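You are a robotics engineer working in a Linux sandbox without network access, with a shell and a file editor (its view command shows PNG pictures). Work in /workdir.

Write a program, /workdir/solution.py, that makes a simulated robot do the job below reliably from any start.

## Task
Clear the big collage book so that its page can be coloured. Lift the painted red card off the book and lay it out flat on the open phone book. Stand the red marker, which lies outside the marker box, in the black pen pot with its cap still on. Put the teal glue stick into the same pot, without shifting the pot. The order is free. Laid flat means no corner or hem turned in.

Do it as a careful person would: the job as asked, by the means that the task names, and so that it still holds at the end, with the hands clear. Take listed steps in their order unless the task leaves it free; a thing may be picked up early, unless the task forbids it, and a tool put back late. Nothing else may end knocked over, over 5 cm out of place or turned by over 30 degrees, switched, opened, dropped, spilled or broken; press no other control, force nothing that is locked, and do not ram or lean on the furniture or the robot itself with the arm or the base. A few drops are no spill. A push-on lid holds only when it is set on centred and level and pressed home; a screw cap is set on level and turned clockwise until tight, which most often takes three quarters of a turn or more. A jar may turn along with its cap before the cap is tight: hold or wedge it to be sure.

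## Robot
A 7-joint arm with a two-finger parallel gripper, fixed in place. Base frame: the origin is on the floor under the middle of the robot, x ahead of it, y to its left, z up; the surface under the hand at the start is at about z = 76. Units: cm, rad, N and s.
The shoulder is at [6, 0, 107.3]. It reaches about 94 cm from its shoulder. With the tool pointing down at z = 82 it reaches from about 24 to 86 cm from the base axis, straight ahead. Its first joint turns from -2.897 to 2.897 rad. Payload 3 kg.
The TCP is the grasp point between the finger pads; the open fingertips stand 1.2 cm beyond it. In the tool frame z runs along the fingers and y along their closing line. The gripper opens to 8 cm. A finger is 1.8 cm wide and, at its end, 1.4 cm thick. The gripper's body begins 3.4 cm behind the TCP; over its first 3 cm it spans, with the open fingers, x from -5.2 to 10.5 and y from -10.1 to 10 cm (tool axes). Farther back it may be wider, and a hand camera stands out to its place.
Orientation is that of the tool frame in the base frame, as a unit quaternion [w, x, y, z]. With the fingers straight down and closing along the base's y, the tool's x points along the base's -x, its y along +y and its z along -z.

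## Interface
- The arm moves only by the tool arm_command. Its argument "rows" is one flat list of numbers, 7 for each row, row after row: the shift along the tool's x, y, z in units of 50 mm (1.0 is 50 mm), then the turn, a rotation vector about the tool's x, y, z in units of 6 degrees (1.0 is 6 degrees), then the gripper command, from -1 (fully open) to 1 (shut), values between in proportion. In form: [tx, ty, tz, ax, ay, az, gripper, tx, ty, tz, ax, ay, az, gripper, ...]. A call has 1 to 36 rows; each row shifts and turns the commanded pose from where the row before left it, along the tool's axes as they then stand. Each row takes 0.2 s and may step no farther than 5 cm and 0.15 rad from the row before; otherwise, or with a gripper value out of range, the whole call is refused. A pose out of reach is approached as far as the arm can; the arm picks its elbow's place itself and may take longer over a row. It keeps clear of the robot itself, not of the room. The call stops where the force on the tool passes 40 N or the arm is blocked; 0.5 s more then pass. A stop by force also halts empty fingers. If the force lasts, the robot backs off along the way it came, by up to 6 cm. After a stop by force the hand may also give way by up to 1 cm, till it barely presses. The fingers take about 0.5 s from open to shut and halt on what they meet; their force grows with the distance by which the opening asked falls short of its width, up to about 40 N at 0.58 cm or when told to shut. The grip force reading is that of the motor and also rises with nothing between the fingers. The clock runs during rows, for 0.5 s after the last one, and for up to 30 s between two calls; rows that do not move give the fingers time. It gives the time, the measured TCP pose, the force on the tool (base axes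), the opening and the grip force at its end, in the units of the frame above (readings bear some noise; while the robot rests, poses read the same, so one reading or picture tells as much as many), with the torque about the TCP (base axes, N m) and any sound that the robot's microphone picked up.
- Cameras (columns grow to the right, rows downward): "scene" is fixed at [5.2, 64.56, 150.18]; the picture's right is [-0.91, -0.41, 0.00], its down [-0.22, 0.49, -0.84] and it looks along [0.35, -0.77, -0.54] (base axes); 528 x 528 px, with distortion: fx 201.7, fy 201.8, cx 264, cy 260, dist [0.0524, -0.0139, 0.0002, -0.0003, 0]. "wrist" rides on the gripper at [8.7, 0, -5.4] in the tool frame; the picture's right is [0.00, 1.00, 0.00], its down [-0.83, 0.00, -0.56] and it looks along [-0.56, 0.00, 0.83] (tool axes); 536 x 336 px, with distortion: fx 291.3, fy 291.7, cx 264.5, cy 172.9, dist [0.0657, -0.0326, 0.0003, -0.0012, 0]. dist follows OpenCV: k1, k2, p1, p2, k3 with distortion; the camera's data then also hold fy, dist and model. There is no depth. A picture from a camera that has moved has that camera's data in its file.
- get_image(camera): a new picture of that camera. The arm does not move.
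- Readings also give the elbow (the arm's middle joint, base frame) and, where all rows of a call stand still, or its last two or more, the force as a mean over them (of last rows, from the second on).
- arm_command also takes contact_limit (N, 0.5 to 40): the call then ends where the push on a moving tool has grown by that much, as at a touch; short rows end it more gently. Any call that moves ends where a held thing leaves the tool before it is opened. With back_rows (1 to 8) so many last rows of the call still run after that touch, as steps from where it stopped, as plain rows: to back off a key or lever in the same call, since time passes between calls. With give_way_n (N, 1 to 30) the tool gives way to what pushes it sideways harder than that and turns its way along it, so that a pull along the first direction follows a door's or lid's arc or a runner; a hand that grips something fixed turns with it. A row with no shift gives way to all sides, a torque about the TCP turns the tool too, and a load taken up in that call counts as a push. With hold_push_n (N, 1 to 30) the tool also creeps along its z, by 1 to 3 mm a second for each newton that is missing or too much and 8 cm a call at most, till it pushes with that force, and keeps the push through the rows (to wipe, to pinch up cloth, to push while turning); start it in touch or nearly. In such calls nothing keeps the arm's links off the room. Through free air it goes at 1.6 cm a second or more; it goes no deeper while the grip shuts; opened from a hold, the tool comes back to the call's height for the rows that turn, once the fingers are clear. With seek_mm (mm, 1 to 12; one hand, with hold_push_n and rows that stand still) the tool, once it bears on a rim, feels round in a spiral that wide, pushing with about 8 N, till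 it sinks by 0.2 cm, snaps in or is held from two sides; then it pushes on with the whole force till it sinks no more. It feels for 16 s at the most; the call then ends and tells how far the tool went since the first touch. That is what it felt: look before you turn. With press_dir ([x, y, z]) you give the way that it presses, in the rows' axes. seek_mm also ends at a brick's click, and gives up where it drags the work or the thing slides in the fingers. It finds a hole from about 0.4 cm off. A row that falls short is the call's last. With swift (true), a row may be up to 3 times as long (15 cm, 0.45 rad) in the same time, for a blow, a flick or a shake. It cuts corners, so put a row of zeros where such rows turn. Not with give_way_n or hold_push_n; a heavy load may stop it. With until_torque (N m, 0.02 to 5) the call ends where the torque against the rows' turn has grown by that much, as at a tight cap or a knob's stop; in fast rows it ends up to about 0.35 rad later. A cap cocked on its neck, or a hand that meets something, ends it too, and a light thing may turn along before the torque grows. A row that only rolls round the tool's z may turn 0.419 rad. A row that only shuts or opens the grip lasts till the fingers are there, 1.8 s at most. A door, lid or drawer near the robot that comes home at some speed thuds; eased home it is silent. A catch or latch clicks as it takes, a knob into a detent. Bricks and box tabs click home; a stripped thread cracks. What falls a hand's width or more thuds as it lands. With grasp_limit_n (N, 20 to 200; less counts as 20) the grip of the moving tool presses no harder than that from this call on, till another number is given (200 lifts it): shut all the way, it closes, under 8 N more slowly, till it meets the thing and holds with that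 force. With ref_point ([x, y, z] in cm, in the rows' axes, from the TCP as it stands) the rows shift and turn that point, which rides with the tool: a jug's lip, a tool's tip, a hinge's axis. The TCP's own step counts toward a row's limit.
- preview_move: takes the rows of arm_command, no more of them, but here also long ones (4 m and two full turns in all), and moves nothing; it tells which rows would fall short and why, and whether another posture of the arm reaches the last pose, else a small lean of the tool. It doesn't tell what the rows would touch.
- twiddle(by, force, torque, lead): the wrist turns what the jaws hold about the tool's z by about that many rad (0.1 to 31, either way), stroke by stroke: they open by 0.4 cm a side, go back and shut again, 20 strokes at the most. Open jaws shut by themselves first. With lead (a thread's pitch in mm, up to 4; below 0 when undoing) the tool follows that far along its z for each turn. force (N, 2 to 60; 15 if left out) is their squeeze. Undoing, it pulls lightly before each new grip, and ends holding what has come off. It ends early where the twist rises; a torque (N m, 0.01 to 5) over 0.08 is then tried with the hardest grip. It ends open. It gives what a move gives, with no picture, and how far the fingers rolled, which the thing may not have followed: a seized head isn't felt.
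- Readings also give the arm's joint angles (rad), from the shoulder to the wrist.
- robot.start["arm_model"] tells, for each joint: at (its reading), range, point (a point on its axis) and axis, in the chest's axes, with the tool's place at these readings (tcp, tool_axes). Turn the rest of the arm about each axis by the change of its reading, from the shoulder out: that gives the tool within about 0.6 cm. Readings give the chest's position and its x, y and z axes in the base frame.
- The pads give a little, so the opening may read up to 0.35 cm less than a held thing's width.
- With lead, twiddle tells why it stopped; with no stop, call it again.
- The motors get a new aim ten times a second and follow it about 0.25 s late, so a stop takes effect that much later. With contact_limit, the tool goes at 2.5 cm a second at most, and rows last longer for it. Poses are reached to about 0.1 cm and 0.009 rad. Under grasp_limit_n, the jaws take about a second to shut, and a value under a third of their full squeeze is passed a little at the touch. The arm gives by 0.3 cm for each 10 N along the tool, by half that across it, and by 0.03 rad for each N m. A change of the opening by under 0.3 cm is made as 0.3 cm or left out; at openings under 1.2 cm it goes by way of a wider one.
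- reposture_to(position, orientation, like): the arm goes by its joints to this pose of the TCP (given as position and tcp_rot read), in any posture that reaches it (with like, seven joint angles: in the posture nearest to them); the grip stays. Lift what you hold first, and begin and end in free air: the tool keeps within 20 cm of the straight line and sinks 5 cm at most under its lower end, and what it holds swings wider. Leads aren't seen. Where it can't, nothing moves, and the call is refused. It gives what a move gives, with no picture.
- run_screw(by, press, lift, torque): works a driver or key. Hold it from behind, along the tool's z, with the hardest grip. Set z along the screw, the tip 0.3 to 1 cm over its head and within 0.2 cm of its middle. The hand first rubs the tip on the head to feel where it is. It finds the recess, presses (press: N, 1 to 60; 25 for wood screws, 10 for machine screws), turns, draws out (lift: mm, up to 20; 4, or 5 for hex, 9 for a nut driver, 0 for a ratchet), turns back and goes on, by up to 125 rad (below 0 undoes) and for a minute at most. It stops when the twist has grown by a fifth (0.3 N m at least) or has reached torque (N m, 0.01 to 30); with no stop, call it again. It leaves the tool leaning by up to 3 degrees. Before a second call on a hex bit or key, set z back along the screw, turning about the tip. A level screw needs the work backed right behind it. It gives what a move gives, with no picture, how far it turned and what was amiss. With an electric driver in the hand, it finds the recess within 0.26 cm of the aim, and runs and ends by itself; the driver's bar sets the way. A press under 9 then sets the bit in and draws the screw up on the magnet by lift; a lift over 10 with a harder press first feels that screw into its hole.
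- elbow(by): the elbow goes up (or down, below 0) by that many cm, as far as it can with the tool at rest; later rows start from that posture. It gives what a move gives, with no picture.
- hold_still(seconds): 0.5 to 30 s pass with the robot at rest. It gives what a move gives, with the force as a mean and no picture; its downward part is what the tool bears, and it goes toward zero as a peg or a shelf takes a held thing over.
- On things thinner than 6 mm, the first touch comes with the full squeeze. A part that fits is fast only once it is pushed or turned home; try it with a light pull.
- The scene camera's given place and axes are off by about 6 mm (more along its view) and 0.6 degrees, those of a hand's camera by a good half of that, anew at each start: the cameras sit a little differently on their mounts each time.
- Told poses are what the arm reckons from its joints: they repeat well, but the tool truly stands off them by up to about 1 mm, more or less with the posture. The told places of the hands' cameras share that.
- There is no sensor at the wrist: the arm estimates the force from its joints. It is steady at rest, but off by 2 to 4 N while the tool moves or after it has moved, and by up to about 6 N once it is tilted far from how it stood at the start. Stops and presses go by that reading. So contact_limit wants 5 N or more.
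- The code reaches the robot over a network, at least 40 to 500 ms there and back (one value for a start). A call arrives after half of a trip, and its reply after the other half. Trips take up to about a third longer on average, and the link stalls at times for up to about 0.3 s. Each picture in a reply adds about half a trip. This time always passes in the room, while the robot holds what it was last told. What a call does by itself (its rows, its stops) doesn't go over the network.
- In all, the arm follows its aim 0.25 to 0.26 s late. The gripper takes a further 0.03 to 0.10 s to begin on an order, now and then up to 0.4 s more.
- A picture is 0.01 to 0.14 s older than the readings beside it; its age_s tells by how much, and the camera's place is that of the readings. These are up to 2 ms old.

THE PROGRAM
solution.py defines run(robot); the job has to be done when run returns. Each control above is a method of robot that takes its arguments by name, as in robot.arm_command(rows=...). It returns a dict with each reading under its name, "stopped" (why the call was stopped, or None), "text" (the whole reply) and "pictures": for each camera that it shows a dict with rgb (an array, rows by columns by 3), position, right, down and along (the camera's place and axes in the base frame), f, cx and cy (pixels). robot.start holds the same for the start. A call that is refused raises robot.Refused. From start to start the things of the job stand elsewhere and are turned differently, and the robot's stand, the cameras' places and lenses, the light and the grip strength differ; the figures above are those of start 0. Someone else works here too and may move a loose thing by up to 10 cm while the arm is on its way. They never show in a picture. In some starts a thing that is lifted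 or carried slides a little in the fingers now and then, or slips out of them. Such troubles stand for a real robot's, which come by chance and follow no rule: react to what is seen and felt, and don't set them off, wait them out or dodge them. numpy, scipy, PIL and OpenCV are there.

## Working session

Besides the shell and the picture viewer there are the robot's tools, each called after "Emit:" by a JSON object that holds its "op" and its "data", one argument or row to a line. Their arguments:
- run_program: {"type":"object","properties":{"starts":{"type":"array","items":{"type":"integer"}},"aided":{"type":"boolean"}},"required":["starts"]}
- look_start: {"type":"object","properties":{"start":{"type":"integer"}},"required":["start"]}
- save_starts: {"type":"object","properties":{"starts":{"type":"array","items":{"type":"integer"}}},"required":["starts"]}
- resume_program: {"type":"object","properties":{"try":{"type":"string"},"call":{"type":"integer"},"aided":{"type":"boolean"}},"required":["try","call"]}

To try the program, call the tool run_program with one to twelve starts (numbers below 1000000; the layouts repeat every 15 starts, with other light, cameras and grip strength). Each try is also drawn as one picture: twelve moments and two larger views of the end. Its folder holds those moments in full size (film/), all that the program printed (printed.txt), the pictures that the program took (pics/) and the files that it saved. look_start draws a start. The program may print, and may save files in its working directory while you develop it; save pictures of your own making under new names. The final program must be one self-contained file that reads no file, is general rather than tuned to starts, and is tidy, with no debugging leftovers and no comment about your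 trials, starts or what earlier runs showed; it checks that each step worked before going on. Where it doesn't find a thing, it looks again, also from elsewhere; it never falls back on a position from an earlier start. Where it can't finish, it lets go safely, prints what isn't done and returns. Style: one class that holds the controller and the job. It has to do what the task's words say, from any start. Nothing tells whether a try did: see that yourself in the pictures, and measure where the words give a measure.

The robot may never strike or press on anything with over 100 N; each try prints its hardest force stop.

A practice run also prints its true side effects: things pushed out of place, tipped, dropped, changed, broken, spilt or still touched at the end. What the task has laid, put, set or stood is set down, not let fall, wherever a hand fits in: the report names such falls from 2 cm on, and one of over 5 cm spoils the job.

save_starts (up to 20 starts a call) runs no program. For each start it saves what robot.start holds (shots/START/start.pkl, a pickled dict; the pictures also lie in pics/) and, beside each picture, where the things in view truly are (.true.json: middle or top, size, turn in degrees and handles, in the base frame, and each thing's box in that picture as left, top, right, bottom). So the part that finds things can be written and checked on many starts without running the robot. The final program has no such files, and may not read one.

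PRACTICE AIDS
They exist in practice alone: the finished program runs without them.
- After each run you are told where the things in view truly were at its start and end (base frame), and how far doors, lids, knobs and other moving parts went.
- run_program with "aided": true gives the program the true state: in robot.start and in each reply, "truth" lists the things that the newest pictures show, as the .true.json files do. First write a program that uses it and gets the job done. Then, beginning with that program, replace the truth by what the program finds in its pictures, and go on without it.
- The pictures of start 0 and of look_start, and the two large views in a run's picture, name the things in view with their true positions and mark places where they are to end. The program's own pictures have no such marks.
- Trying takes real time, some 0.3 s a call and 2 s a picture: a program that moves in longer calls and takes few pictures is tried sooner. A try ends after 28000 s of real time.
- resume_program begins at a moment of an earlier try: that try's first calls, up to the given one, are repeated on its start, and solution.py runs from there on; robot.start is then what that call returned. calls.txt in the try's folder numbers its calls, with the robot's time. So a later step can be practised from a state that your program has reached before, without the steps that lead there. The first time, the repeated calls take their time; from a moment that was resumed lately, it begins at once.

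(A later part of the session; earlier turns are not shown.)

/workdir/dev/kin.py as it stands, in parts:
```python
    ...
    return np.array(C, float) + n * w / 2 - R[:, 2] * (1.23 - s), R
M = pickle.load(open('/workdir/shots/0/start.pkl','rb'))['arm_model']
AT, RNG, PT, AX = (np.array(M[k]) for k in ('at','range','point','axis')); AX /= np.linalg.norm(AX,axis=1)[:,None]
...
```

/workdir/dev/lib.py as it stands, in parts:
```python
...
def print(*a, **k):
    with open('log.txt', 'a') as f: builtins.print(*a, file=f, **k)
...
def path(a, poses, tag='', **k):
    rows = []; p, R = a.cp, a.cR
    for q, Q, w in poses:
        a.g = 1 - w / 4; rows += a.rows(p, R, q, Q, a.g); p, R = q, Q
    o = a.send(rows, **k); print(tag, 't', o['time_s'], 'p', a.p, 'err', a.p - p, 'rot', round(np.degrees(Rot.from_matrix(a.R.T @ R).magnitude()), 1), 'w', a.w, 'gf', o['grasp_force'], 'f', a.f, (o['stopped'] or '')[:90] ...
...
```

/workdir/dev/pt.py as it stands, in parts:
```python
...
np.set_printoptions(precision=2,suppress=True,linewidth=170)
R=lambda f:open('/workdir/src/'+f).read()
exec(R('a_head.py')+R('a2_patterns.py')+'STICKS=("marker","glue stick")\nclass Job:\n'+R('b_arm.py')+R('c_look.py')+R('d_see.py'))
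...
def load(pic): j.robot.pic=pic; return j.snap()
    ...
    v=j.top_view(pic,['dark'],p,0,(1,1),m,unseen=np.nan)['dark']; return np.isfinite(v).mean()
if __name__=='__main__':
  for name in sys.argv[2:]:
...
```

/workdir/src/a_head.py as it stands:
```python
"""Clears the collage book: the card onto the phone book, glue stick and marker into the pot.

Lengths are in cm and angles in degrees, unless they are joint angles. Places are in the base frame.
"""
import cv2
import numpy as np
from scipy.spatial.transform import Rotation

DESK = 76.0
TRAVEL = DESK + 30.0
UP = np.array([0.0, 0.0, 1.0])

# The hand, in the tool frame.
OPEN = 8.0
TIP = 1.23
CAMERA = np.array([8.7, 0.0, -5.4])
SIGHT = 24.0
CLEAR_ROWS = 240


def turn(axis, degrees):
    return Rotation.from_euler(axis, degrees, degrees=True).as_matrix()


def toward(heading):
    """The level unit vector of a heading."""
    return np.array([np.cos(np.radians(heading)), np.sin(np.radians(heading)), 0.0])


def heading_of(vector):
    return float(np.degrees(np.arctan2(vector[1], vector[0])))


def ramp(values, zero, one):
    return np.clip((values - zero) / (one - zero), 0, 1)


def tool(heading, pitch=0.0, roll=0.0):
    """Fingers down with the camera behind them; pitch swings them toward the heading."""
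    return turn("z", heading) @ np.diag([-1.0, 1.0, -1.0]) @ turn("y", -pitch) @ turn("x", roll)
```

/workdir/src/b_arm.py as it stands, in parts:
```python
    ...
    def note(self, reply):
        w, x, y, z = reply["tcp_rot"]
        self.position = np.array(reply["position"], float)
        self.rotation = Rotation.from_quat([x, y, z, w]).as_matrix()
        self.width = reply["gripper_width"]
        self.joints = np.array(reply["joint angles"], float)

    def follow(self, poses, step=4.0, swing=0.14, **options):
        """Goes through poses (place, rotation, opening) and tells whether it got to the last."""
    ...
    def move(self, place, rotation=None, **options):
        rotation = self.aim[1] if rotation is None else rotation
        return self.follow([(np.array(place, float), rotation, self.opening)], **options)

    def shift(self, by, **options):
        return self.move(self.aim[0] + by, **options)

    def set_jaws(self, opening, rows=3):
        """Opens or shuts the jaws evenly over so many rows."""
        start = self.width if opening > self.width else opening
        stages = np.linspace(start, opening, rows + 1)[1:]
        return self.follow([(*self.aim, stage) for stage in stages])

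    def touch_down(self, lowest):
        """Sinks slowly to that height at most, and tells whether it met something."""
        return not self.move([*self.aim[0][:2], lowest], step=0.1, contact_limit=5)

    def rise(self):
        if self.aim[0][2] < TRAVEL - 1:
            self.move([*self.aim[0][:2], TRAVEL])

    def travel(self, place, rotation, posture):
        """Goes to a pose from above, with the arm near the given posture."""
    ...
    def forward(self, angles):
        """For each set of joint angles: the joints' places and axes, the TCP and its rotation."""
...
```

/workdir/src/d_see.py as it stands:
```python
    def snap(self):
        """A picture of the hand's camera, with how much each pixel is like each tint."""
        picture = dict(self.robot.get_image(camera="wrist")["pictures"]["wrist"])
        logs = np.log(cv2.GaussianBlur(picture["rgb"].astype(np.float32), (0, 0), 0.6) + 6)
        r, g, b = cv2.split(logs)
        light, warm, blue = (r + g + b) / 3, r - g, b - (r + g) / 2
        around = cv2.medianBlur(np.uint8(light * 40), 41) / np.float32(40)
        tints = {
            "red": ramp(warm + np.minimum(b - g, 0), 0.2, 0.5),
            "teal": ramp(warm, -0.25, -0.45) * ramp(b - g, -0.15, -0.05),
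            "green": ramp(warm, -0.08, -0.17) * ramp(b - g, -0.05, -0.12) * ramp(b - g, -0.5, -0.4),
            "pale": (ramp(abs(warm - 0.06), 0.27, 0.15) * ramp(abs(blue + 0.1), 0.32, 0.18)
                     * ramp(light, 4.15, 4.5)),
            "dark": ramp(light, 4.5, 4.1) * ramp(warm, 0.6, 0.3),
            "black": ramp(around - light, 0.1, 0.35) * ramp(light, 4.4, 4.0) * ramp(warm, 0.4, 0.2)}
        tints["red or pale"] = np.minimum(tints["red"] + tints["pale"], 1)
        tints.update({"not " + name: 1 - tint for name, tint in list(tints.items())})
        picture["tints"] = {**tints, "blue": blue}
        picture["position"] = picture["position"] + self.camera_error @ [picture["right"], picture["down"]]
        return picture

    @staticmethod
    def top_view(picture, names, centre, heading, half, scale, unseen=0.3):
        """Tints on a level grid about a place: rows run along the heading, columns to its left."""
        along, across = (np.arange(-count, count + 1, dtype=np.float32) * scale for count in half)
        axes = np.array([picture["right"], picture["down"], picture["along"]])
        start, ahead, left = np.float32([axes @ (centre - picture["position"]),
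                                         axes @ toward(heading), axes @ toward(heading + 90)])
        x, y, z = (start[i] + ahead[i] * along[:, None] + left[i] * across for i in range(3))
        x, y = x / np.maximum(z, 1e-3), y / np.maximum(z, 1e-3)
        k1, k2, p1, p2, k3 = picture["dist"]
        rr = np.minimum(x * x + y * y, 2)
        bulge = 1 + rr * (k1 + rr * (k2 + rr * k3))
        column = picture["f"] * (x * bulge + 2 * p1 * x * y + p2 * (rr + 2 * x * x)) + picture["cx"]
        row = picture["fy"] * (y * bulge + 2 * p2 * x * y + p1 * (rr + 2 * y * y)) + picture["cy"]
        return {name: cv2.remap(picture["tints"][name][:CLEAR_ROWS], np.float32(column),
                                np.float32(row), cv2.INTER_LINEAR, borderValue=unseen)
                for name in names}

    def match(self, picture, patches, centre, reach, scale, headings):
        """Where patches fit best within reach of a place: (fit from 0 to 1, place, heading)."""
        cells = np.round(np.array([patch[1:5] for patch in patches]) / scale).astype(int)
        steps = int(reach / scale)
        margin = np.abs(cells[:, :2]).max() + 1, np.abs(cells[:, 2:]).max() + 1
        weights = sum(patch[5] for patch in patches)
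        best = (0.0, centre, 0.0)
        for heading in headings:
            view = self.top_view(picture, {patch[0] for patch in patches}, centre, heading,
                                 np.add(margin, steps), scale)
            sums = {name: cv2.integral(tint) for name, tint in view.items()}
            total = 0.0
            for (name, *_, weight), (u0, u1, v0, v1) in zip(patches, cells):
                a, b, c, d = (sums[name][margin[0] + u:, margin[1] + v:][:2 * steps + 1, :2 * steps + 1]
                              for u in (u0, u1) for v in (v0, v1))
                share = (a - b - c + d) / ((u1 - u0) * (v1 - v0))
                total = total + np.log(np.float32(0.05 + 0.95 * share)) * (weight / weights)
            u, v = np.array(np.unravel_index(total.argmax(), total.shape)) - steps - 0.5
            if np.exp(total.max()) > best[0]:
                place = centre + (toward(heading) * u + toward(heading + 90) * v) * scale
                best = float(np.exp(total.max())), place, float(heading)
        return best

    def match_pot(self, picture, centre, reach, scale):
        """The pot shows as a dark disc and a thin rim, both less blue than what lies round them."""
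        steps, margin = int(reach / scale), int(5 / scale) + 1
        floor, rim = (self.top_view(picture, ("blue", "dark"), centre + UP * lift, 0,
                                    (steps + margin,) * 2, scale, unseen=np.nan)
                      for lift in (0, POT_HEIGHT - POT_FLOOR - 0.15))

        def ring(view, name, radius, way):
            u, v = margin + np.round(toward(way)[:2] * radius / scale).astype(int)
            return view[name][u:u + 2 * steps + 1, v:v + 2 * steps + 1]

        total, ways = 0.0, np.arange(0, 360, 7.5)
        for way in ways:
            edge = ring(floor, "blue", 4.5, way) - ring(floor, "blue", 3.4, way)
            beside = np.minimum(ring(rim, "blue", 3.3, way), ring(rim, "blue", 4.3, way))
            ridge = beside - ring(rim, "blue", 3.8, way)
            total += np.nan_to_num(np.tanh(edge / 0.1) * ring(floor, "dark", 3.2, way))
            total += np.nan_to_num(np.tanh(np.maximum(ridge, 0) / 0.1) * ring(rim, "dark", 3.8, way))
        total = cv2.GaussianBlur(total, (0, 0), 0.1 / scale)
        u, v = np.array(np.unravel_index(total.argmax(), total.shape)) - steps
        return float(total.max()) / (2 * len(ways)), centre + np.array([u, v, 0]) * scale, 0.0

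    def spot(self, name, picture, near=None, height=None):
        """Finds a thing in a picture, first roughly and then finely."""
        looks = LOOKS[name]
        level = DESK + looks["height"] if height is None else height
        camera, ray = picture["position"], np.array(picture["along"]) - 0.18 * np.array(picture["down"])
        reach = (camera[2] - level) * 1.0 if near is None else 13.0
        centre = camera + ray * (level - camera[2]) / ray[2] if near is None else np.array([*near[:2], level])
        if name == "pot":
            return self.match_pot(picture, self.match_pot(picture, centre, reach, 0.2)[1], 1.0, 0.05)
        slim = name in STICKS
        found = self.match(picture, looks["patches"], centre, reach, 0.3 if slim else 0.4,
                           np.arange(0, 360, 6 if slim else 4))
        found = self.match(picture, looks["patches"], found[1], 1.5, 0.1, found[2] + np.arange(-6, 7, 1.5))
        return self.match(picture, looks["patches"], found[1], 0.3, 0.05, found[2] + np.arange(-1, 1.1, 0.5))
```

```bash
cd /workdir; python3 - <<'E'
s=open('src/a_head.py').read()
a=s.index('# The hand, in'); b=s.index('def turn')
s=s[:a]+'''# The hand, in the tool frame. A block is its span in x, y and z.
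OPEN = 8.0
TIP = 1.23
CAMERA = np.array([8.7, 0.0, -5.4])
SIGHT = 24.0
HALF_TURN = np.diag([-1.0, -1.0, 1.0])
BODY_BLOCKS = [((-2.5, 2.5), (-9.4, 9.4), (-5.0, -3.55)), ((-2.5, 2.5), (-10.4, 10.4), (-12.5, -5.0)),
               ((-5.2, -2.5), (-2.0, 2.0), (-9.0, -4.7)), ((7.3, 9.0), (-2.2, 2.2), (-9.0, -4.2)),
               ((9.0, 11.0), (-2.2, 2.2), (-9.0, -5.6)), ((2.5, 11.7), (-2.2, 2.2), (-12.0, -7.0)),
               ((-2.0, 2.0), (-10.0, 10.0), (-16.0, -12.5)), ((-4.5, 4.5), (-4.5, 4.5), (-20.0, -12.0))]
LINK_RADIUS = 6.5

# Places to look from when a thing is sought: (distance from the base, bearing).
SURVEY = [(68, 25), (42, 30), (45, 58), (68, -2), (68, 52), (42, -5), (78, 15), (45, 85), (60, -35)]


'''+s[b:]
s=s.replace('''def ramp(''','''def wrapped(degrees):
    return (degrees + 180) % 360 - 180


def ramp(''')
open('src/a_head.py','w').write(s)
E
cat > src/a2_patterns.py <<'E'
def both_sides(tint, start, end, inner, outer, weight=1.0):
    return [(tint, start, end, inner, outer, weight), (tint, start, end, -outer, -inner, weight)]


# How things look from above. A patch is (tint, from and to along the thing, from and to on its
# left, weight). The patches lie "height" over what the thing rests on, are looked at from
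# "distance", and have to fit at "least" so well.
LOOKS = {
    "card": dict(height=0.05, distance=33, least=0.72, patches=[
        ("red", -9.5, -0.8, -6.6, 6.6, 3), ("red", 0.8, 7.0, -6.6, -1.5, 2),
        ("not red", 1.6, 6.2, -0.4, 3.4, 2),
        ("red", -10.0, -9.4, -5.0, 7.0, 1), ("not red", -10.6, -10.0, -7.0, 7.0, 1),
        ("not red", 10.0, 10.6, -7.0, 7.0, 1),
        *both_sides("red", -10.0, 7.0, 6.5, 7.1), *both_sides("not red", -10.0, 7.0, 7.1, 7.7)]),
    "collage book": dict(height=2.15, distance=34, least=0.82, patches=[
        ("green", -2.5, -0.8, -11.0, 11.0, 2), ("green", -0.8, 0.0, -11.0, 11.0, 1),
        ("not green", 0.0, 0.8, -11.0, 11.0, 2), ("not pale", 1.0, 8.0, -10.0, 5.0, 2),
        ("not dark", 1.0, 8.0, -10.0, 5.0, 1), ("not green", 1.0, 8.0, -11.7, -10.7, 1),
        ("green", 1.0, 8.0, -12.4, -11.9, 1)]),
    "phone book": dict(height=1.0, distance=40, least=0.78, patches=[
        ("pale", -9.8, 9.8, -13.4, 13.4, 5),
        ("pale", -10.3, -9.5, -13.4, 13.4, 1), ("not pale", -11.1, -10.3, -13.4, 13.4, 1),
        ("pale", 9.5, 10.3, -13.4, 13.4, 1), ("not pale", 10.3, 11.1, -13.4, 13.4, 1),
        *both_sides("pale", -9.8, 9.8, 13.1, 13.9), *both_sides("not pale", -9.8, 9.8, 13.9, 14.7)]),
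    "glue stick": dict(height=1.15, distance=25, least=0.65, patches=[
        ("red", -4.3, -3.3, -0.8, 0.8, 2), ("teal", -2.4, 1.7, -0.9, 0.9, 4),
        ("pale", 1.8, 4.2, -0.8, 0.8, 2), ("not red", -5.0, -4.4, -0.8, 0.8, 0.5),
        *both_sides("not teal", -2.4, 1.7, 0.9, 1.5, 0.5)]),
    "marker": dict(height=0.9, distance=28, least=0.75, patches=[
        ("red", 6.1, 6.9, -0.6, 0.6, 2), ("red", -2.7, -2.0, -0.6, 0.6, 2),
        ("red or pale", -2.7, 6.9, -0.8, 0.8, 3), ("black", -6.6, -2.9, -0.6, 0.6, 3),
        ("not red", 7.0, 7.7, -0.6, 0.6, 1), *both_sides("not black", -6.6, -2.9, 1.1, 1.9),
        *both_sides("not red", -2.7, 6.9, 1.1, 1.9),
        *both_sides("not red or pale", -2.7, 6.9, 0.9, 1.5)]),
    "pot": dict(height=0.4, distance=32, least=0.45),
}

# What the hand has to keep clear of: (from and to along the thing, from and to on its left, top).
# The collage book is measured from the middle of its page's near edge. Its other half bears the
# marker box, whose lid reaches over the hinge.
BLOCKS = {
    "collage book": [(-0.2, 30.0, -12.0, 6.3, 2.15), (-0.6, 20.0, 6.3, 26.5, 4.4),
                     (-0.6, 30.0, 6.3, 36.0, 2.15)],
    "phone book": [(-10.4, 10.4, -14.2, 14.2, 1.0), (-10.4, -8.3, -14.2, 14.2, 1.7)],
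    "glue stick": [(-4.4, 4.4, -1.0, 1.0, 2.3)],
    "marker": [(-6.9, 6.9, -0.8, 0.8, 1.9)],
}
BOOKS = ("collage book", "phone book")
PAGE = DESK + 2.15
PHONE_PAGE = DESK + 1.0
PHONE_PAGE_SIZE, SPINE_WIDTH = np.array([18.6, 27.8]), 2.0
CARD_SIZE = np.array([20.0, 14.2])
OVERHANG = 3.6
POT_RADIUS, POT_WALL, POT_HEIGHT, POT_FLOOR = 4.0, 0.4, 9.8, 0.4

# A stick's heading points to the end that is to go down. A grip is (place along the stick,
# 1 if that end goes down and -1 if the other does, how much it is shunned).
STICKS = {
    "glue stick": dict(radius=1.0, half=4.35, lean=42, grips=[(-2.3, 1, 0), (0.8, -1, 40)]),
    "marker": dict(radius=0.75, half=6.9, lean=25,
                   grips=[(-3.8, 1, 0), (-4.6, 1, 6), (-5.6, 1, 14), (-1.7, 1, 25), (5.0, -1, 40)]),
}


E
cat > src/b0_init.py <<'E'
class Job:
    """The arm's controller, what it sees, and the job."""

    def __init__(self, robot):
        self.robot = robot
        self.note(robot.start)
        self.aim = self.position, self.rotation
        self.opening = OPEN
        self.model = {key: np.array(value, float) for key, value in robot.start["arm_model"].items()}
        self.chest = np.array(robot.start["chest position"], float)
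        self.body = np.vstack([self.skin(block, 0.6) for block in BODY_BLOCKS])
        self.camera_error = np.zeros(2)
        self.glimpses = {}
        self.places = {}
        self.in_pot = np.zeros((0, 3))
        self.put_down = None

E
cat > src/b2_clear.py <<'E'
    # ---------------------------------------------------------------- room for the hand

    @staticmethod
    def skin(block, spacing):
        """Points on the faces of a block."""
        lines = [np.linspace(low, high, int((high - low) / spacing) + 2) for low, high in block]
        points = np.stack(np.meshgrid(*lines), -1).reshape(-1, 3)
        return points[(points[..., None] == np.array(block)).any((1, 2))]

    @staticmethod
    def fingers(opening):
        """Points on the fingers, which grow thicker behind their pads."""
        x, across, z = Job.skin(((-0.95, 0.95), (0.0, 1.0), (-3.55, TIP)), 0.25).T
        y = opening / 2 + across * np.clip(1.4 - 0.65 * (z + 0.1), 1.4, 2.8)
        return np.vstack([np.stack([x, y, z], 1), np.stack([x, -y, z], 1)])

    def local(self, name, points):
        """Points in the frame of a thing: along it, to its left, and over the desk."""
        place, heading = self.places[name]
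        return (points - [*place[:2], DESK]) @ turn("z", heading)

    def ground(self, place):
        """The height of what lies under a place."""
        tops = [0.0]
        for name in set(BOOKS) & set(self.places):
            u, v, _ = self.local(name, place)
            tops += [top for u0, u1, v0, v1, top in BLOCKS[name] if u0 < u < u1 and v0 < v < v1]
        return DESK + max(tops)

    def room(self, points, names):
        """The least distance between points and the named things, as far as they are known."""
        gaps = [np.inf]
        for name in set(names) & set(self.places):
            if name == "desk":
                continue
            u, v, height = self.local(name, points).T
            if name == "pot":
                aside = np.abs(np.hypot(u, v) - POT_RADIUS + POT_WALL / 2) - POT_WALL / 2
                gaps.append(np.hypot(np.maximum(aside, 0), np.maximum(height - POT_HEIGHT, 0)).min())
                continue
            for u0, u1, v0, v1, top in BLOCKS[name]:
                beyond = [u - np.clip(u, u0, u1), v - np.clip(v, v0, v1), np.maximum(height - top, 0)]
                gaps.append(np.linalg.norm(beyond, axis=0).min())
        return min(gaps)

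    def body_room(self, place, rotation, names):
        points = place + self.body @ rotation.T
        return min(self.room(points, names), points[:, 2].min() - DESK)

    def safe_posture(self, place, rotation, spare=0.2):
        """A posture for a pose in which the forearm and wrist are clear of things, or None."""
        posture, left = self.posture(place, rotation)
        joints = self.forward(posture[None])[0][0]
        links = np.vstack([np.linspace(joints[3], joints[4], 12), np.linspace(joints[5], joints[6], 4)])
        clear = min(self.room(links, self.places), links[:, 2].min() - DESK) > LINK_RADIUS + 1.5
        return posture if clear and left > spare else None

E
sed -i '/if name == "desk":/,+1d' src/b2_clear.py
cat > src/c_look.py <<'E'
    # ---------------------------------------------------------------- the camera

    def look(self, target, distance, heading=None, aside=0.0):
        """A picture of a place, taken from above or, if that is far out, from nearer the robot."""
        bearing = heading_of(target)
        slant = np.clip(np.hypot(*target[:2]) - 66.0, 0.0, 26.0) * 1.5
        ray = toward(bearing) * np.sin(np.radians(slant)) - UP * np.cos(np.radians(slant))
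        lean = Rotation.from_rotvec(toward(bearing - 90) * np.radians(slant)).as_matrix()
        for way in (bearing if heading is None else heading, bearing, bearing + 60, bearing - 60):
            rotation = lean @ tool(way, -SIGHT)
            place = target - ray * distance - rotation @ CAMERA + rotation[:, 1] * aside
            posture, spare = self.posture(place, rotation)
            if spare < 0.1:
                continue
            near = np.abs(posture - self.joints).max() < 1.2
            if not (near and self.aim[0][2] > DESK + 16 and self.move(place, rotation)):
                self.travel(place, rotation, posture)
            break
        return self.snap()

E
python3 - <<'E'
s=open('/workdir/src/d_see.py').read()
s=s.replace('''        picture["tints"] = {**tints, "blue": blue}
''','''        rows, columns = np.indices(light.shape)
        fingers = ((rows > picture["cy"] + 0.24 * picture["fy"])
                   & (abs(columns - picture["cx"]) > (self.width / 2 - 0.45) * picture["f"] / 9.3))
        picture["tints"] = {name: np.where(fingers, np.float32(np.nan), tint)
                            for name, tint in {**tints, "blue": blue}.items()}
''')
s=s.replace('''def top_view(picture, names, centre, heading, half, scale, unseen=0.3):
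        """Tints on a level grid about a place: rows run along the heading, columns to its left."""''','''def top_view(picture, names, centre, heading, half, scale):
        """Tints on a level grid, NaN where unseen: rows run along the heading, columns to its left."""''')
s=s.replace('''cv2.remap(picture["tints"][name][:CLEAR_ROWS], np.float32(column),
                                np.float32(row), cv2.INTER_LINEAR, borderValue=unseen)''','''cv2.remap(picture["tints"][name], np.float32(column), np.float32(row),
                                cv2.INTER_LINEAR, borderValue=np.nan)''')
s=s.replace('scale, headings):','scale, headings, unseen=0.3):').replace('cv2.integral(tint)','cv2.integral(np.nan_to_num(tint, nan=unseen))').replace(', scale, unseen=np.nan)',', scale)')
s=s[:s.index('    def spot(')]+'''    def spot(self, name, picture, centre, reach):
        """The best place for a thing within reach of a centre: (fit, place, heading)."""
        if name == "pot":
            return self.match_pot(picture, self.match_pot(picture, centre, reach, 0.2)[1], 1.0, 0.05)
        patches = LOOKS[name]["patches"]
        scale, step = (0.3, 6) if name in STICKS else (0.4, 4)
        _, place, heading = self.match(picture, patches, centre, reach, scale, np.arange(0, 360, step))
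        return self.refine(name, picture, place, heading)

    def refine(self, name, picture, place, heading, unseen=0.3):
        for reach, scale, turns in ((1.2, 0.1, np.arange(-6, 7, 1.5)), (0.3, 0.05, np.arange(-1, 1.1, 0.5))):
            fit, place, heading = self.match(picture, LOOKS[name]["patches"], place, reach, scale,
                                             heading + turns, unseen)
        return fit, place, heading

    def level(self, name, place):
        """The place at the height that the thing's patches would have there."""
        ground = DESK if name in (*BOOKS, "pot") else self.ground(place)
        return np.array([*place[:2], ground + LOOKS[name]["height"]])

    def survey(self, distance, bearing):
        """Looks over a part of the desk and notes where things seem to be."""
        middle = toward(bearing) * distance + UP * DESK
        picture = self.look(middle, 48)
        for name, looks in LOOKS.items():
            fit, place, heading = self.spot(name, picture, middle + UP * looks["height"], 45)
            if fit > max(looks["least"] - 0.15, self.glimpses.get(name, [0])[0]):
                self.glimpses[name] = fit, place, heading

    def inspect(self, name, place, heading):
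        """Looks closely where a thing is thought to be; notes and tells whether it is there."""
        looks = LOOKS[name]
        for _ in range(3):
            # The picture's long side goes along the thing's.
            way = {"card": heading + 90, "collage book": heading, "phone book": heading}.get(name)
            if way is not None:
                way = heading_of(place) + wrapped(2 * (way - heading_of(place))) / 2
            target = self.level(name, place)
            self.picture = self.look(target, looks["distance"], way, 9.0 * (self.opening == 0))
            fit, place, heading = self.spot(name, self.picture, target, 14)
            if fit < looks["least"] - 0.15:
                break
            if np.linalg.norm(self.level(name, place) - target) < 3 and fit > looks["least"]:
                self.places[name] = place, heading
                return True
        self.places.pop(name, None)
        return False

    def find(self, name):
        """The place and heading of a thing, looked at afresh and sought if need be."""
        if name in self.places and self.inspect(name, *self.places[name]):
            return self.places[name]
        for view in [None, *SURVEY]:
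            if view:
                self.survey(*view)
            if name in self.glimpses and self.inspect(name, *self.glimpses.pop(name)[1:]):
                return self.places[name]
        raise RuntimeError(f"the {name} is nowhere to be seen")

    def confirm(self, name):
        """A last look from where the hand is; tells whether the thing is still in its place."""
        fit, place, heading = self.refine(name, self.snap(), *self.places[name], unseen=0.85)
        if fit < LOOKS[name]["least"] or np.linalg.norm(place - self.places[name][0]) > 1.0:
            return False
        if name in STICKS:
            self.places[name] = place, heading
        return True

    def calibrate(self):
        """Finds how far the camera sits off its told place, by seeing the pot from two sides."""
        pot, _ = self.find("pot")
        first = self.picture
        second = self.look(pot, LOOKS["pot"]["distance"], heading_of(-np.array(first["down"])) - 50)
        fit, again, _ = self.spot("pot", second, pot, 3)
        frames = [np.array([picture["right"][:2], picture["down"][:2]]).T for picture in (first, second)]
        error = np.linalg.lstsq(frames[0] - frames[1], (again - pot)[:2], rcond=0.3)[0]
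        if fit > LOOKS["pot"]["least"] and np.linalg.norm(error) < 0.9:
            self.camera_error += error
            self.places["pot"] = pot + [*frames[0] @ error, 0], 0.0

'''
open('/workdir/src/d_see.py','w').write(s)
E
cat > src/e_card.py <<'E'
    # ---------------------------------------------------------------- the card

    def card_edge(self, heading):
        """The card's edge that faces against a heading: its middle, the way in, the card's depth."""
        centre, card_heading = self.places["card"]
        quarters = round(wrapped(heading - card_heading) / 90)
        inward, depth = card_heading + 90 * quarters, CARD_SIZE[quarters % 2]
        return centre - toward(inward) * depth / 2, inward, depth

    def push_card(self, heading, distance, sideways=0.0):
        """Slides the card along a heading with both fingertips behind its edge, never on it."""
        edge, inward, _ = self.card_edge(heading)
        start = edge - toward(inward) * 1.7 - toward(inward + 90) * sideways / 4.5
        half_turns = 180 * round(wrapped(heading_of(start) - inward) / 180)
        rotation = tool(inward + half_turns)
        ground = self.ground(start)
        hover = np.array([*start[:2], ground + 9])
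        posture = self.safe_posture(hover - UP * 8, rotation, 0.1)
        self.set_jaws(OPEN)
        if posture is None or not self.travel(hover, rotation, posture):
            raise RuntimeError("the card's edge is out of reach")
        if not self.confirm("card"):
            return
        self.move([*start[:2], ground + TIP + 0.6])
        if not self.touch_down(ground + TIP - 0.8):
            raise RuntimeError("the fingers found no page beside the card")
        self.move(self.position + toward(inward) * 0.8, rotation, step=0.25, hold_push_n=3)
        start, strokes = self.position, int(distance / 3) + 1
        for share in np.arange(1, strokes + 1) / strokes:
            goal = start + (toward(heading) * distance + toward(heading + 90) * sideways) * share
            rotation = tool(inward + half_turns + wrapped(heading - inward) * share)
            if not self.move([*goal[:2], self.position[2]], rotation, step=0.25, hold_push_n=3):
                break
        self.shift(UP * 3 - toward(heading) * 0.4, step=1.0)
        self.rise()

    def overhang(self):
        """How far the middle of the card's near edge stands out over the collage book's."""
        edge, _, _ = self.card_edge(self.places["collage book"][1])
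        return -self.local("collage book", edge)[0]

    @staticmethod
    def scoop_pose(contact, heading, roll, opening, flipped):
        """The pose in which the lower finger's pad, pointing along a heading, is at a place."""
        rotation = tool(heading - 90, 0, -roll)
        place = contact + rotation[:, 1] * opening / 2 - rotation[:, 2] * (TIP - 0.8)
        return place, rotation @ HALF_TURN if flipped else rotation, opening

    def plan_scoop(self):
        """A way to get a finger under the card's overhanging edge that keeps clear of the rest."""
        edge, inward, depth = self.card_edge(self.places["collage book"][1])
        limit = CARD_SIZE.sum() / 2 - depth / 2 - 3
        choices = [(aside, skew, flipped) for aside in np.arange(-limit, limit + 0.1, 0.5)
                   for skew in (0, -7, 7, -14, 14) for flipped in (False, True)]
        for aside, skew, flipped in sorted(choices, key=lambda c: abs(c[0]) + 0.35 * abs(c[1])):
            contact = np.array([*(edge + toward(inward + 90) * aside)[:2], PAGE - 0.08])
            heading = inward + skew
            under = [self.scoop_pose(contact + toward(heading) * on, heading, 50.5, OPEN, flipped)
                     for on in (-1.3, 0.4)]
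            hinge = contact + toward(heading) * 0.4 + toward(inward) * depth
            raised = [self.scoop_pose(hinge + (UP * np.sin(np.radians(tilt)) - toward(inward)
                                               * np.cos(np.radians(tilt))) * depth,
                                      heading, 50.5 + 1.5 * tilt, OPEN, flipped) for tilt in range(1, 11)]
            if all(self.room(place + self.body @ rotation.T, ("pot", *STICKS)) > 1.2
                   for place, rotation, _ in (*under, raised[-1])):
                posture = self.safe_posture(*under[0][:2])
                if posture is not None:
                    return under, raised, posture, (aside, skew, flipped, heading, depth)
        raise RuntimeError("there is no room to get under the card")

    def holds_card(self):
        return 0.04 < self.width < 0.6

    def lift_card(self):
        """Takes the card by its overhanging edge; returns how it is held, or None."""
        under, raised, posture, hold = self.plan_scoop()
        place, rotation, _ = under[0]
        self.set_jaws(OPEN)
        if not self.travel(place + UP * 12, rotation, posture):
            raise RuntimeError("the card's edge is out of reach")
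        if not self.confirm("card"):
            return None
        if not (self.move(place + UP * 1.5, contact_limit=8) and self.move(place, step=0.3)
                and self.follow(under[1:], step=0.3) and self.follow(raised)):
            self.shift(-toward(hold[3]) * 1.5, step=0.5)
            return None
        self.set_jaws(0)
        if self.holds_card():
            self.move([*self.aim[0][:2], DESK + 19], step=0.8)
        return hold if self.holds_card() else None

    def page_middle(self):
        """The middle of the phone book's open page, and the heading from its spine across it."""
        centre, heading = self.places["phone book"]
        return np.array([*(centre + toward(heading) * SPINE_WIDTH / 2)[:2], PHONE_PAGE]), heading

    def lay_card(self, aside, skew, flipped, heading, depth):
        """Sets the card's far edge on the phone book, then lowers the near edge on one finger."""
        middle, across = self.page_middle()
        inward = across if depth == CARD_SIZE.min() else across + 90
        hinge = middle + toward(inward) * (depth / 2 - 0.5) + toward(inward + 90) * aside

        def near_edge(tilt):
            tilt = np.radians(tilt)
            return hinge + UP * 0.1 + (UP * np.sin(tilt) - toward(inward) * np.cos(tilt)) * depth

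        start = self.aim[0] + self.aim[1][:, 2] * (TIP - 0.8)
        way = np.array([*near_edge(41)[:2], start[2]]) - start
        swing = wrapped(inward + skew - heading)
        carry = [self.scoop_pose(start + way * share, heading + swing * share, 65.5 - 5.5 * share, 0, flipped)
                 for share in np.linspace(0, 1, 25)[1:]]
        heading = inward + skew
        if not (self.follow(carry) and self.holds_card()):
            return
        self.follow([self.scoop_pose(near_edge(41) + UP * 0.3, heading, 60, 0, flipped)], step=0.6)
        self.set_jaws(OPEN, rows=8)
        self.follow([self.scoop_pose(near_edge(tilt), heading, 40 + (tilt - 9.5) * 1.38, OPEN, flipped)
                     for tilt in np.linspace(24, 9.5, 12)])
        self.shift(-toward(heading) * 2.5, step=0.3)

    def card_is_laid(self):
        """Whether the card lies flat on the phone book's page, with all of its corners."""
        if "phone book" not in self.places:
            return False
        centre, heading = self.find("card")
        middle, across = self.page_middle()
        corners = centre + np.array([toward(heading) * u + toward(heading + 90) * v
                                     for u in (-CARD_SIZE[0] / 2, CARD_SIZE[0] / 2)
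                                     for v in (-CARD_SIZE[1] / 2, CARD_SIZE[1] / 2)])
        return (np.abs(((corners - middle) @ turn("z", across))[:, :2]) < PHONE_PAGE_SIZE / 2 + 0.5).all()

    def find_books(self):
        book, _ = self.find("collage book")
        centre, heading = self.find("phone book")
        if toward(heading) @ (centre - book) < 0:
            self.places["phone book"] = centre, heading + 180

    def move_card(self):
        if not set(BOOKS) <= set(self.places):
            self.find_books()
            self.find("card")
        for _ in range(3):
            short = OVERHANG - self.overhang()
            if short < 0.7:
                break
            self.push_card(self.places["collage book"][1] + 180, short, short * 0.5)
            self.find("card")
        else:
            raise RuntimeError("the card does not slide")
        self.find("pot")
        hold = self.lift_card()
        if hold:
            self.lay_card(*hold)
            self.places["card"] = self.page_middle()[0], self.places["card"][1] + 90

E
cat > src/f_sticks.py <<'E'
    # ---------------------------------------------------------------- the glue stick and the marker

    def grasp_pose(self, name, along, down, lean, flipped):
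        """The fingers on a lying stick, leaning toward the end that is to go down."""
        place, heading = self.places[name]
        rotation = tool(heading + 90 + 90 * down, -lean)
        tips = TIP * np.cos(np.radians(lean)) + 0.9 * np.sin(np.radians(lean))
        grip = np.array([*(place + toward(heading) * along)[:2], self.ground(place) + tips])
        return grip, rotation @ HALF_TURN if flipped else rotation

    def plan_grasp(self, name):
        """The grasp with the most lean that has room, as the lean is what stands the stick up."""
        stick = STICKS[name]
        others = set(self.places) - {name, "card"}
        choices = [(shunned + stick["lean"] - lean + 15 * flipped, along, down, lean, flipped)
                   for along, down, shunned in stick["grips"]
                   for lean in range(stick["lean"], -1, -4) for flipped in (False, True)]
        for _, *grasp in sorted(choices):
            place, rotation = self.grasp_pose(name, *grasp)
            if self.body_room(place, rotation, others) > 0.5 and self.room(
                    place + self.body @ rotation.T, ["pot"]) > 0.9:
                posture = self.safe_posture(place, rotation, 0.12)
                if posture is not None:
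                    return grasp, posture
        raise RuntimeError(f"there is no room to take the {name}")

    def holds_stick(self, name):
        return abs(self.width - 2 * STICKS[name]["radius"] + 0.1) < 0.4

    def pick_stick(self, name):
        """Takes a stick; returns its foot and its direction in the tool frame, or None."""
        stick = STICKS[name]
        self.find(name)
        grasp, posture = self.plan_grasp(name)
        place, rotation = self.grasp_pose(name, *grasp)
        self.set_jaws(2 * stick["radius"] + 2.2)
        if not self.travel(place + UP * 7, rotation, posture):
            raise RuntimeError(f"the {name} is out of reach")
        if not self.confirm(name):
            return None
        place, rotation = self.grasp_pose(name, *grasp)
        self.move(place + UP * 6, rotation)
        if not self.move(place + UP * 0.9, contact_limit=8):
            return None
        self.touch_down(place[2] - 0.6)
        self.move(self.position + UP * 0.15, rotation)
        self.set_jaws(0)
        if not self.holds_stick(name):
            return None
        self.put_down = self.position, rotation, posture
        centre, heading = self.places[name]
        direction = toward(heading) * grasp[1]
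        foot = np.array([*centre[:2], self.position[2] - 1.65 + stick["radius"]]) + direction * stick["half"]
        foot, direction = rotation.T @ (foot - self.position) * [1, 0, 1], rotation.T @ direction
        self.shift(UP * 4, step=1.0)
        self.rise()
        return (foot, direction) if self.holds_stick(name) else None

    def plan_release(self, name, foot, direction):
        """A pose with the stick's foot low in the pot, and hand and stick clear of all else."""
        radius = STICKS[name]["radius"]
        pot = self.places["pot"][0]
        fingers = self.fingers(2 * radius + 0.5)
        shaft = foot - np.outer(np.linspace(0.3, 2 * STICKS[name]["half"], 25), direction)
        flip = HALF_TURN if direction[0] < 0 else np.eye(3)
        lean = np.degrees(np.arcsin(direction[2]))
        choices = []
        for tilt in (8, 13, 18, 23):
            rotation = tool(0, 90 - lean - tilt) @ flip
            hand = np.vstack([fingers, self.body]) @ rotation.T
            for ahead in np.arange(-2.2, 1.0, 0.4):
                for drop in np.arange(0.2, 4.5, 0.2):
                    low = np.array([ahead, 0, drop + radius * np.sin(np.radians(tilt))])
                    place = pot + low - rotation @ foot
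                    if self.room(place + shaft @ rotation.T, ["pot"]) < radius + 0.35:
                        break
                    if self.room(place + hand, ["pot"]) > 0.4:
                        choices += [(drop + tilt / 40, heading, place - pot, rotation)
                                    for heading in range(0, 360, 15)]
                        break
        poses = []
        for cost, heading, offset, rotation in choices:
            place, rotation = pot + turn("z", heading) @ offset, turn("z", heading) @ rotation
            if len(self.in_pot):
                gap = np.linalg.norm(place + shaft @ rotation.T - self.in_pot[:, None], axis=2).min()
                cost += 4 * max(radius + STICKS["glue stick"]["radius"] + 0.6 - gap, 0)
            poses.append((cost + abs(abs(wrapped(heading - heading_of(pot))) - 70) / 400, place, rotation))
        for _, place, rotation in sorted(poses, key=lambda pose: pose[0])[:150]:
            if self.body_room(place, rotation, set(self.places) - {name, "pot", "card"}) > 1.0:
                posture = self.safe_posture(place, rotation, 0.25)
                if posture is not None:
                    return place, rotation, posture
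        raise RuntimeError(f"there is no room to put the {name} into the pot")

    def pot_stick(self, name):
        self.find("pot")
        held = self.pick_stick(name)
        if not held:
            return
        self.find("pot")
        place, rotation, posture = self.plan_release(name, *held)
        hover = place + UP * (POT_HEIGHT + 2)
        if not (self.travel(hover, rotation, posture) and self.holds_stick(name)):
            return
        self.snap()
        self.move(place + UP * 5, contact_limit=6)
        self.snap()
        self.move(place, step=0.3, contact_limit=5)
        self.snap()
        self.set_jaws(2 * STICKS[name]["radius"] + 0.5, rows=4)
        self.put_down = None
        self.places.pop(name)
        self.shift(UP * 2.5, step=0.5)
        self.set_jaws(2 * STICKS[name]["radius"] + 2)
        self.shift(UP * 3 - rotation[:, 2] * 2, step=1.0)

    def seen_in_pot(self, tint, height, radius):
        """Where a tint shows inside the pot, taken to lie at that height over its floor."""
        centre, cells = self.places["pot"][0] + UP * height, int(radius / 0.1)
        view = self.top_view(self.picture, [tint], centre, 0, (cells, cells), 0.1)[tint]
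        offsets = (np.argwhere(view > 0.5) - cells) * 0.1
        return centre + np.c_[offsets, np.zeros(len(offsets))][np.hypot(*offsets.T) < radius]

    def glue_is_in(self):
        self.find("pot")
        body, knob, cap = (self.seen_in_pot(tint, height, radius) for tint, height, radius in
                           (("teal", 4.5, 3.4), ("red", 8.0, 3.7), ("pale", 1.5, 3.4)))
        if len(body) + len(knob) < 80:
            return False
        ends = [np.median(part, 0) for part in (cap, body, knob) if len(part) > 30]
        self.in_pot = np.linspace(ends[0] - UP * 0.7, ends[-1], 15)
        return True

    def marker_is_in(self):
        self.find("pot")
        return len(self.seen_in_pot("red or pale", 6.0, 3.7)) > 80 and "marker" not in self.places

    # ---------------------------------------------------------------- the job

    def let_go(self):
        """Lays down what is still held, and takes the hand clear."""
        if self.opening == 0 and self.width > 0.6 and self.put_down:
            place, rotation, posture = self.put_down
            self.travel(place + UP * 8, rotation, posture)
            self.move(place, step=0.4, contact_limit=6)
        if self.opening == 0:
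            self.set_jaws(self.width + 2, rows=4)
        self.put_down = None
        self.rise()
        self.set_jaws(OPEN)

    def attempt(self, step, is_done):
        """Does a step until it is seen to be done; returns what went wrong, or None."""
        trouble = None
        for _ in range(4):
            try:
                step()
                self.let_go()
                if is_done():
                    return None
                trouble = "it did not come to lie where it should"
            except (RuntimeError, self.robot.Refused) as error:
                trouble = str(error)
                self.let_go()
        return trouble

    def prepare(self):
        self.set_jaws(OPEN)
        self.survey(*SURVEY[0])
        self.survey(*SURVEY[1])
        self.calibrate()
        self.find("marker")

    def work(self):
        self.prepare()
        steps = {"the card is not laid on the phone book": (self.move_card, self.card_is_laid),
                 "the glue stick is not in the pot": (lambda: self.pot_stick("glue stick"), self.glue_is_in),
                 "the marker is not in the pot": (lambda: self.pot_stick("marker"), self.marker_is_in)}
        for failure, (step, is_done) in steps.items():
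            trouble = self.attempt(step, is_done)
            if trouble:
                print(f"Not done: {failure}; {trouble}.")
        self.rise()


def run(robot):
    Job(robot).work()
E
cat > dev/wrap.py <<'E'


# ---- development wrapper
import pickle, traceback
np.set_printoptions(precision=2, suppress=True, linewidth=200)
def log(*a):
    with open('log.txt', 'a') as f: print(*a, file=f)
class Link:
    def __init__(s, r): s.r = r; s.start = r.start; s.Refused = r.Refused; s.t = 0; s.calls = 0; s.n = 0; s.T = {}; s.seen(r.start)
    def seen(s, o):
        for t in o.get('truth') or []:
            n = t['name']; c = t.get('centre')
            if n in ('red marker', 'teal glue stick', 'pen pot', 'painted red card', 'old phone book', 'big glue book', 'green cutting mat') and n in s.T and np.linalg.norm(np.subtract(c, s.T[n]['centre'])) > 0.15:
                j = s.job; log('      TRUE', n, c, t.get('yaw', ''), t.get('tilt', ''), t.get('own_corners', ''), 'in tool', j.rotation.T @ (c - j.position) if j.opening == 0 else '')
            s.T[n] = t
    def __getattr__(s, k):
        def f(**a):
            s.calls += 1; o = getattr(s.r, k)(**a); s.t = o.get('time_s', s.t)
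            if o.get('stopped'): log('   stop', s.calls, k, o['position'], o['force'], o['stopped'][:70])
            if 'sound' in o or 'heard' in o.get('text', ''): log('   SOUND', s.calls, o.get('sound'))
            if k == 'get_image':
                s.seen(o); j = s.job; pickle.dump((o['pictures'][a['camera']], j.position, j.rotation, dict(s.T), j.width), open(f'p{s.n:02d}.pkl', 'wb')); s.n += 1
            return o
        return f
def brief(x):
    if isinstance(x, (tuple, list)): return '(' + ' '.join(brief(v) for v in x[:8]) + ')'
    if isinstance(x, np.ndarray): return str(x) if x.ndim == 1 else 'M'
    if isinstance(x, dict): return 'pic'
    return f'{x:.2f}' if isinstance(x, float) else str(x)[:40]
def traced(name):
    fn = getattr(Job, name)
    def g(self, *a, **k):
        try: r = fn(self, *a, **k)
        except Exception as e: log(f'{self.robot.t:.0f}s c{self.robot.calls}', name, brief(a), 'RAISED', repr(e)); raise
        if name == 'refine' and not k and self.surveying: return r
        if name in ('follow', 'travel') and r: return r
        extra = self.camera_error if name == 'calibrate' else (self.position, self.width) if name in ('follow', 'travel', 'lift_card', 'pick_stick') else ''
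        log(f'{self.robot.t:.0f}s c{self.robot.calls} p{self.robot.n - 1}', name, '' if name == 'follow' else brief(a), '->', brief(r[-1] if name == 'plan_scoop' else r), brief(extra)); return r
    setattr(Job, name, g)
Job.surveying = False
_survey, _spot = Job.survey, Job.spot
def survey(self, *a):
    self.surveying = True; _survey(self, *a); self.surveying = False; log(f'{self.robot.t:.0f}s p{self.robot.n - 1} survey', a, {k: round(v[0], 2) for k, v in self.glimpses.items()})
def spot(self, name, *a):
    was = self.surveying; self.surveying = True; r = _spot(self, name, *a); self.surveying = was
    if not was: log(f'{self.robot.t:.0f}s c{self.robot.calls} p{self.robot.n - 1} spot', name, brief(r))
    return r
Job.survey, Job.spot = survey, spot
for _n in TRACE:
    if hasattr(Job, _n): traced(_n)
def run(robot):
    link = Link(robot); job = Job(link); link.job = job
    DEV(job)
E
cat > dev/build.sh <<'E'
#!/bin/bash
cd /workdir; cat src/a_head.py src/a2_patterns.py src/b0_init.py src/b_arm.py src/b2_clear.py src/c_look.py src/d_see.py src/e_card.py src/f_sticks.py > final.py
if [ "$1" = final ]; then cp final.py solution.py; else
(cat final.py; echo "TRACE='refine follow travel calibrate push_card plan_scoop lift_card lay_card card_is_laid plan_grasp pick_stick plan_release glue_is_in marker_is_in attempt in_hand rim_is_below'.split()"; echo "def DEV(job): job.work()"; [ -n "$1" ] && cat dev/$1; cat dev/wrap.py) > solution.py; fi; python3 -m py_compile solution.py
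E
chmod +x dev/build.sh; dev/build.sh
cat > dev/plan_test.py <<'E'
import sys,pickle,time,numpy as np
sys.path.insert(0,'/workdir'); from final import *
np.set_printoptions(precision=2,suppress=True,linewidth=170)
class R: start=pickle.load(open('/workdir/shots/0/start.pkl','rb'))
POTS=[(32.3,12.5),(36.4,29.1),(27.3,40),(31.1,18.4),(28.1,29.7),(36.9,39.6),(35.4,17.7),(38.2,45.7),(41.1,17.2),(41.1,26.5),(35.3,18.2),(39.7,47.5),(45.8,15.8),(30.3,19.2),(39.7,27.4)]
def scene(k):
    j=Job(R); o=np.array([*{0:(5,-15),2:(0,-5),3:(0,-5),4:(0,10),12:(5,-5),14:(0,5)}.get(k,(0,0)),0])
    j.places={n:(np.array(p)+o,h) for n,(p,h) in {'card':([54.9,35,78.2],90),'collage book':([51.4,38.8,78.15],1),'phone book':([65.1,15.55,77],-90),'glue stick':([83.6,23.9,77.3],63),'marker':([42.3,55,76.9],180)}.items()}
    j.places['pot']=np.array([*POTS[k],76.4]),0; return j
if __name__=='__main__':
  for k in range(15):
    j=scene(k); t=time.time(); s=f'{k} scoop {j.plan_scoop()[-1][:3]}'
    for n in STICKS:
        g,q=j.plan_grasp(n); p,Rm=j.grasp_pose(n,*g); c,h=j.places[n]; d=toward(h)*g[1]
        foot=Rm.T@(np.array([*c[:2],p[2]-1.5+STICKS[n]['radius']])+d*STICKS[n]['half']-p); d=Rm.T@d
        P,Q,q2=j.plan_release(n,foot,d); F=P+Q@foot-j.places['pot'][0]
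        s+=f' | {g} z {P[2]:.1f} foot {F} tilt {np.degrees(np.arccos(-(Q@d)[2])):.0f} head {heading_of(Q[:,2]):.0f}'
        j.places.pop(n); j.in_pot=np.linspace(j.places['pot'][0]+[*F[:2],.8],j.places['pot'][0]+toward(heading_of(Q[:,2]))*2.6+[0,0,8],15)
    print(s.replace('np.float64',''),round(time.time()-t,1))
E
python3 dev/plan_test.py
```

```text
Traceback (most recent call last):
  File "/workdir/dev/plan_test.py", line 12, in <module>
    j=scene(k); t=time.time(); s=f'{k} scoop {j.plan_scoop()[-1][:3]}'
                                              ~~~~~~~~~~~~^^
  File "/workdir/final.py", line 557, in plan_scoop
    posture = self.safe_posture(*under[0][:2])
  File "/workdir/final.py", line 301, in safe_posture
    clear = min(self.room(links, self.places), links[:, 2].min() - DESK) > LINK_RADIUS + 1.5
                ~~~~~~~~~^^^^^^^^^^^^^^^^^^^^
  File "/workdir/final.py", line 287, in room
    for u0, u1, v0, v1, top in BLOCKS[name]:
                               ~~~~~~^^^^^^
KeyError: 'card'
```

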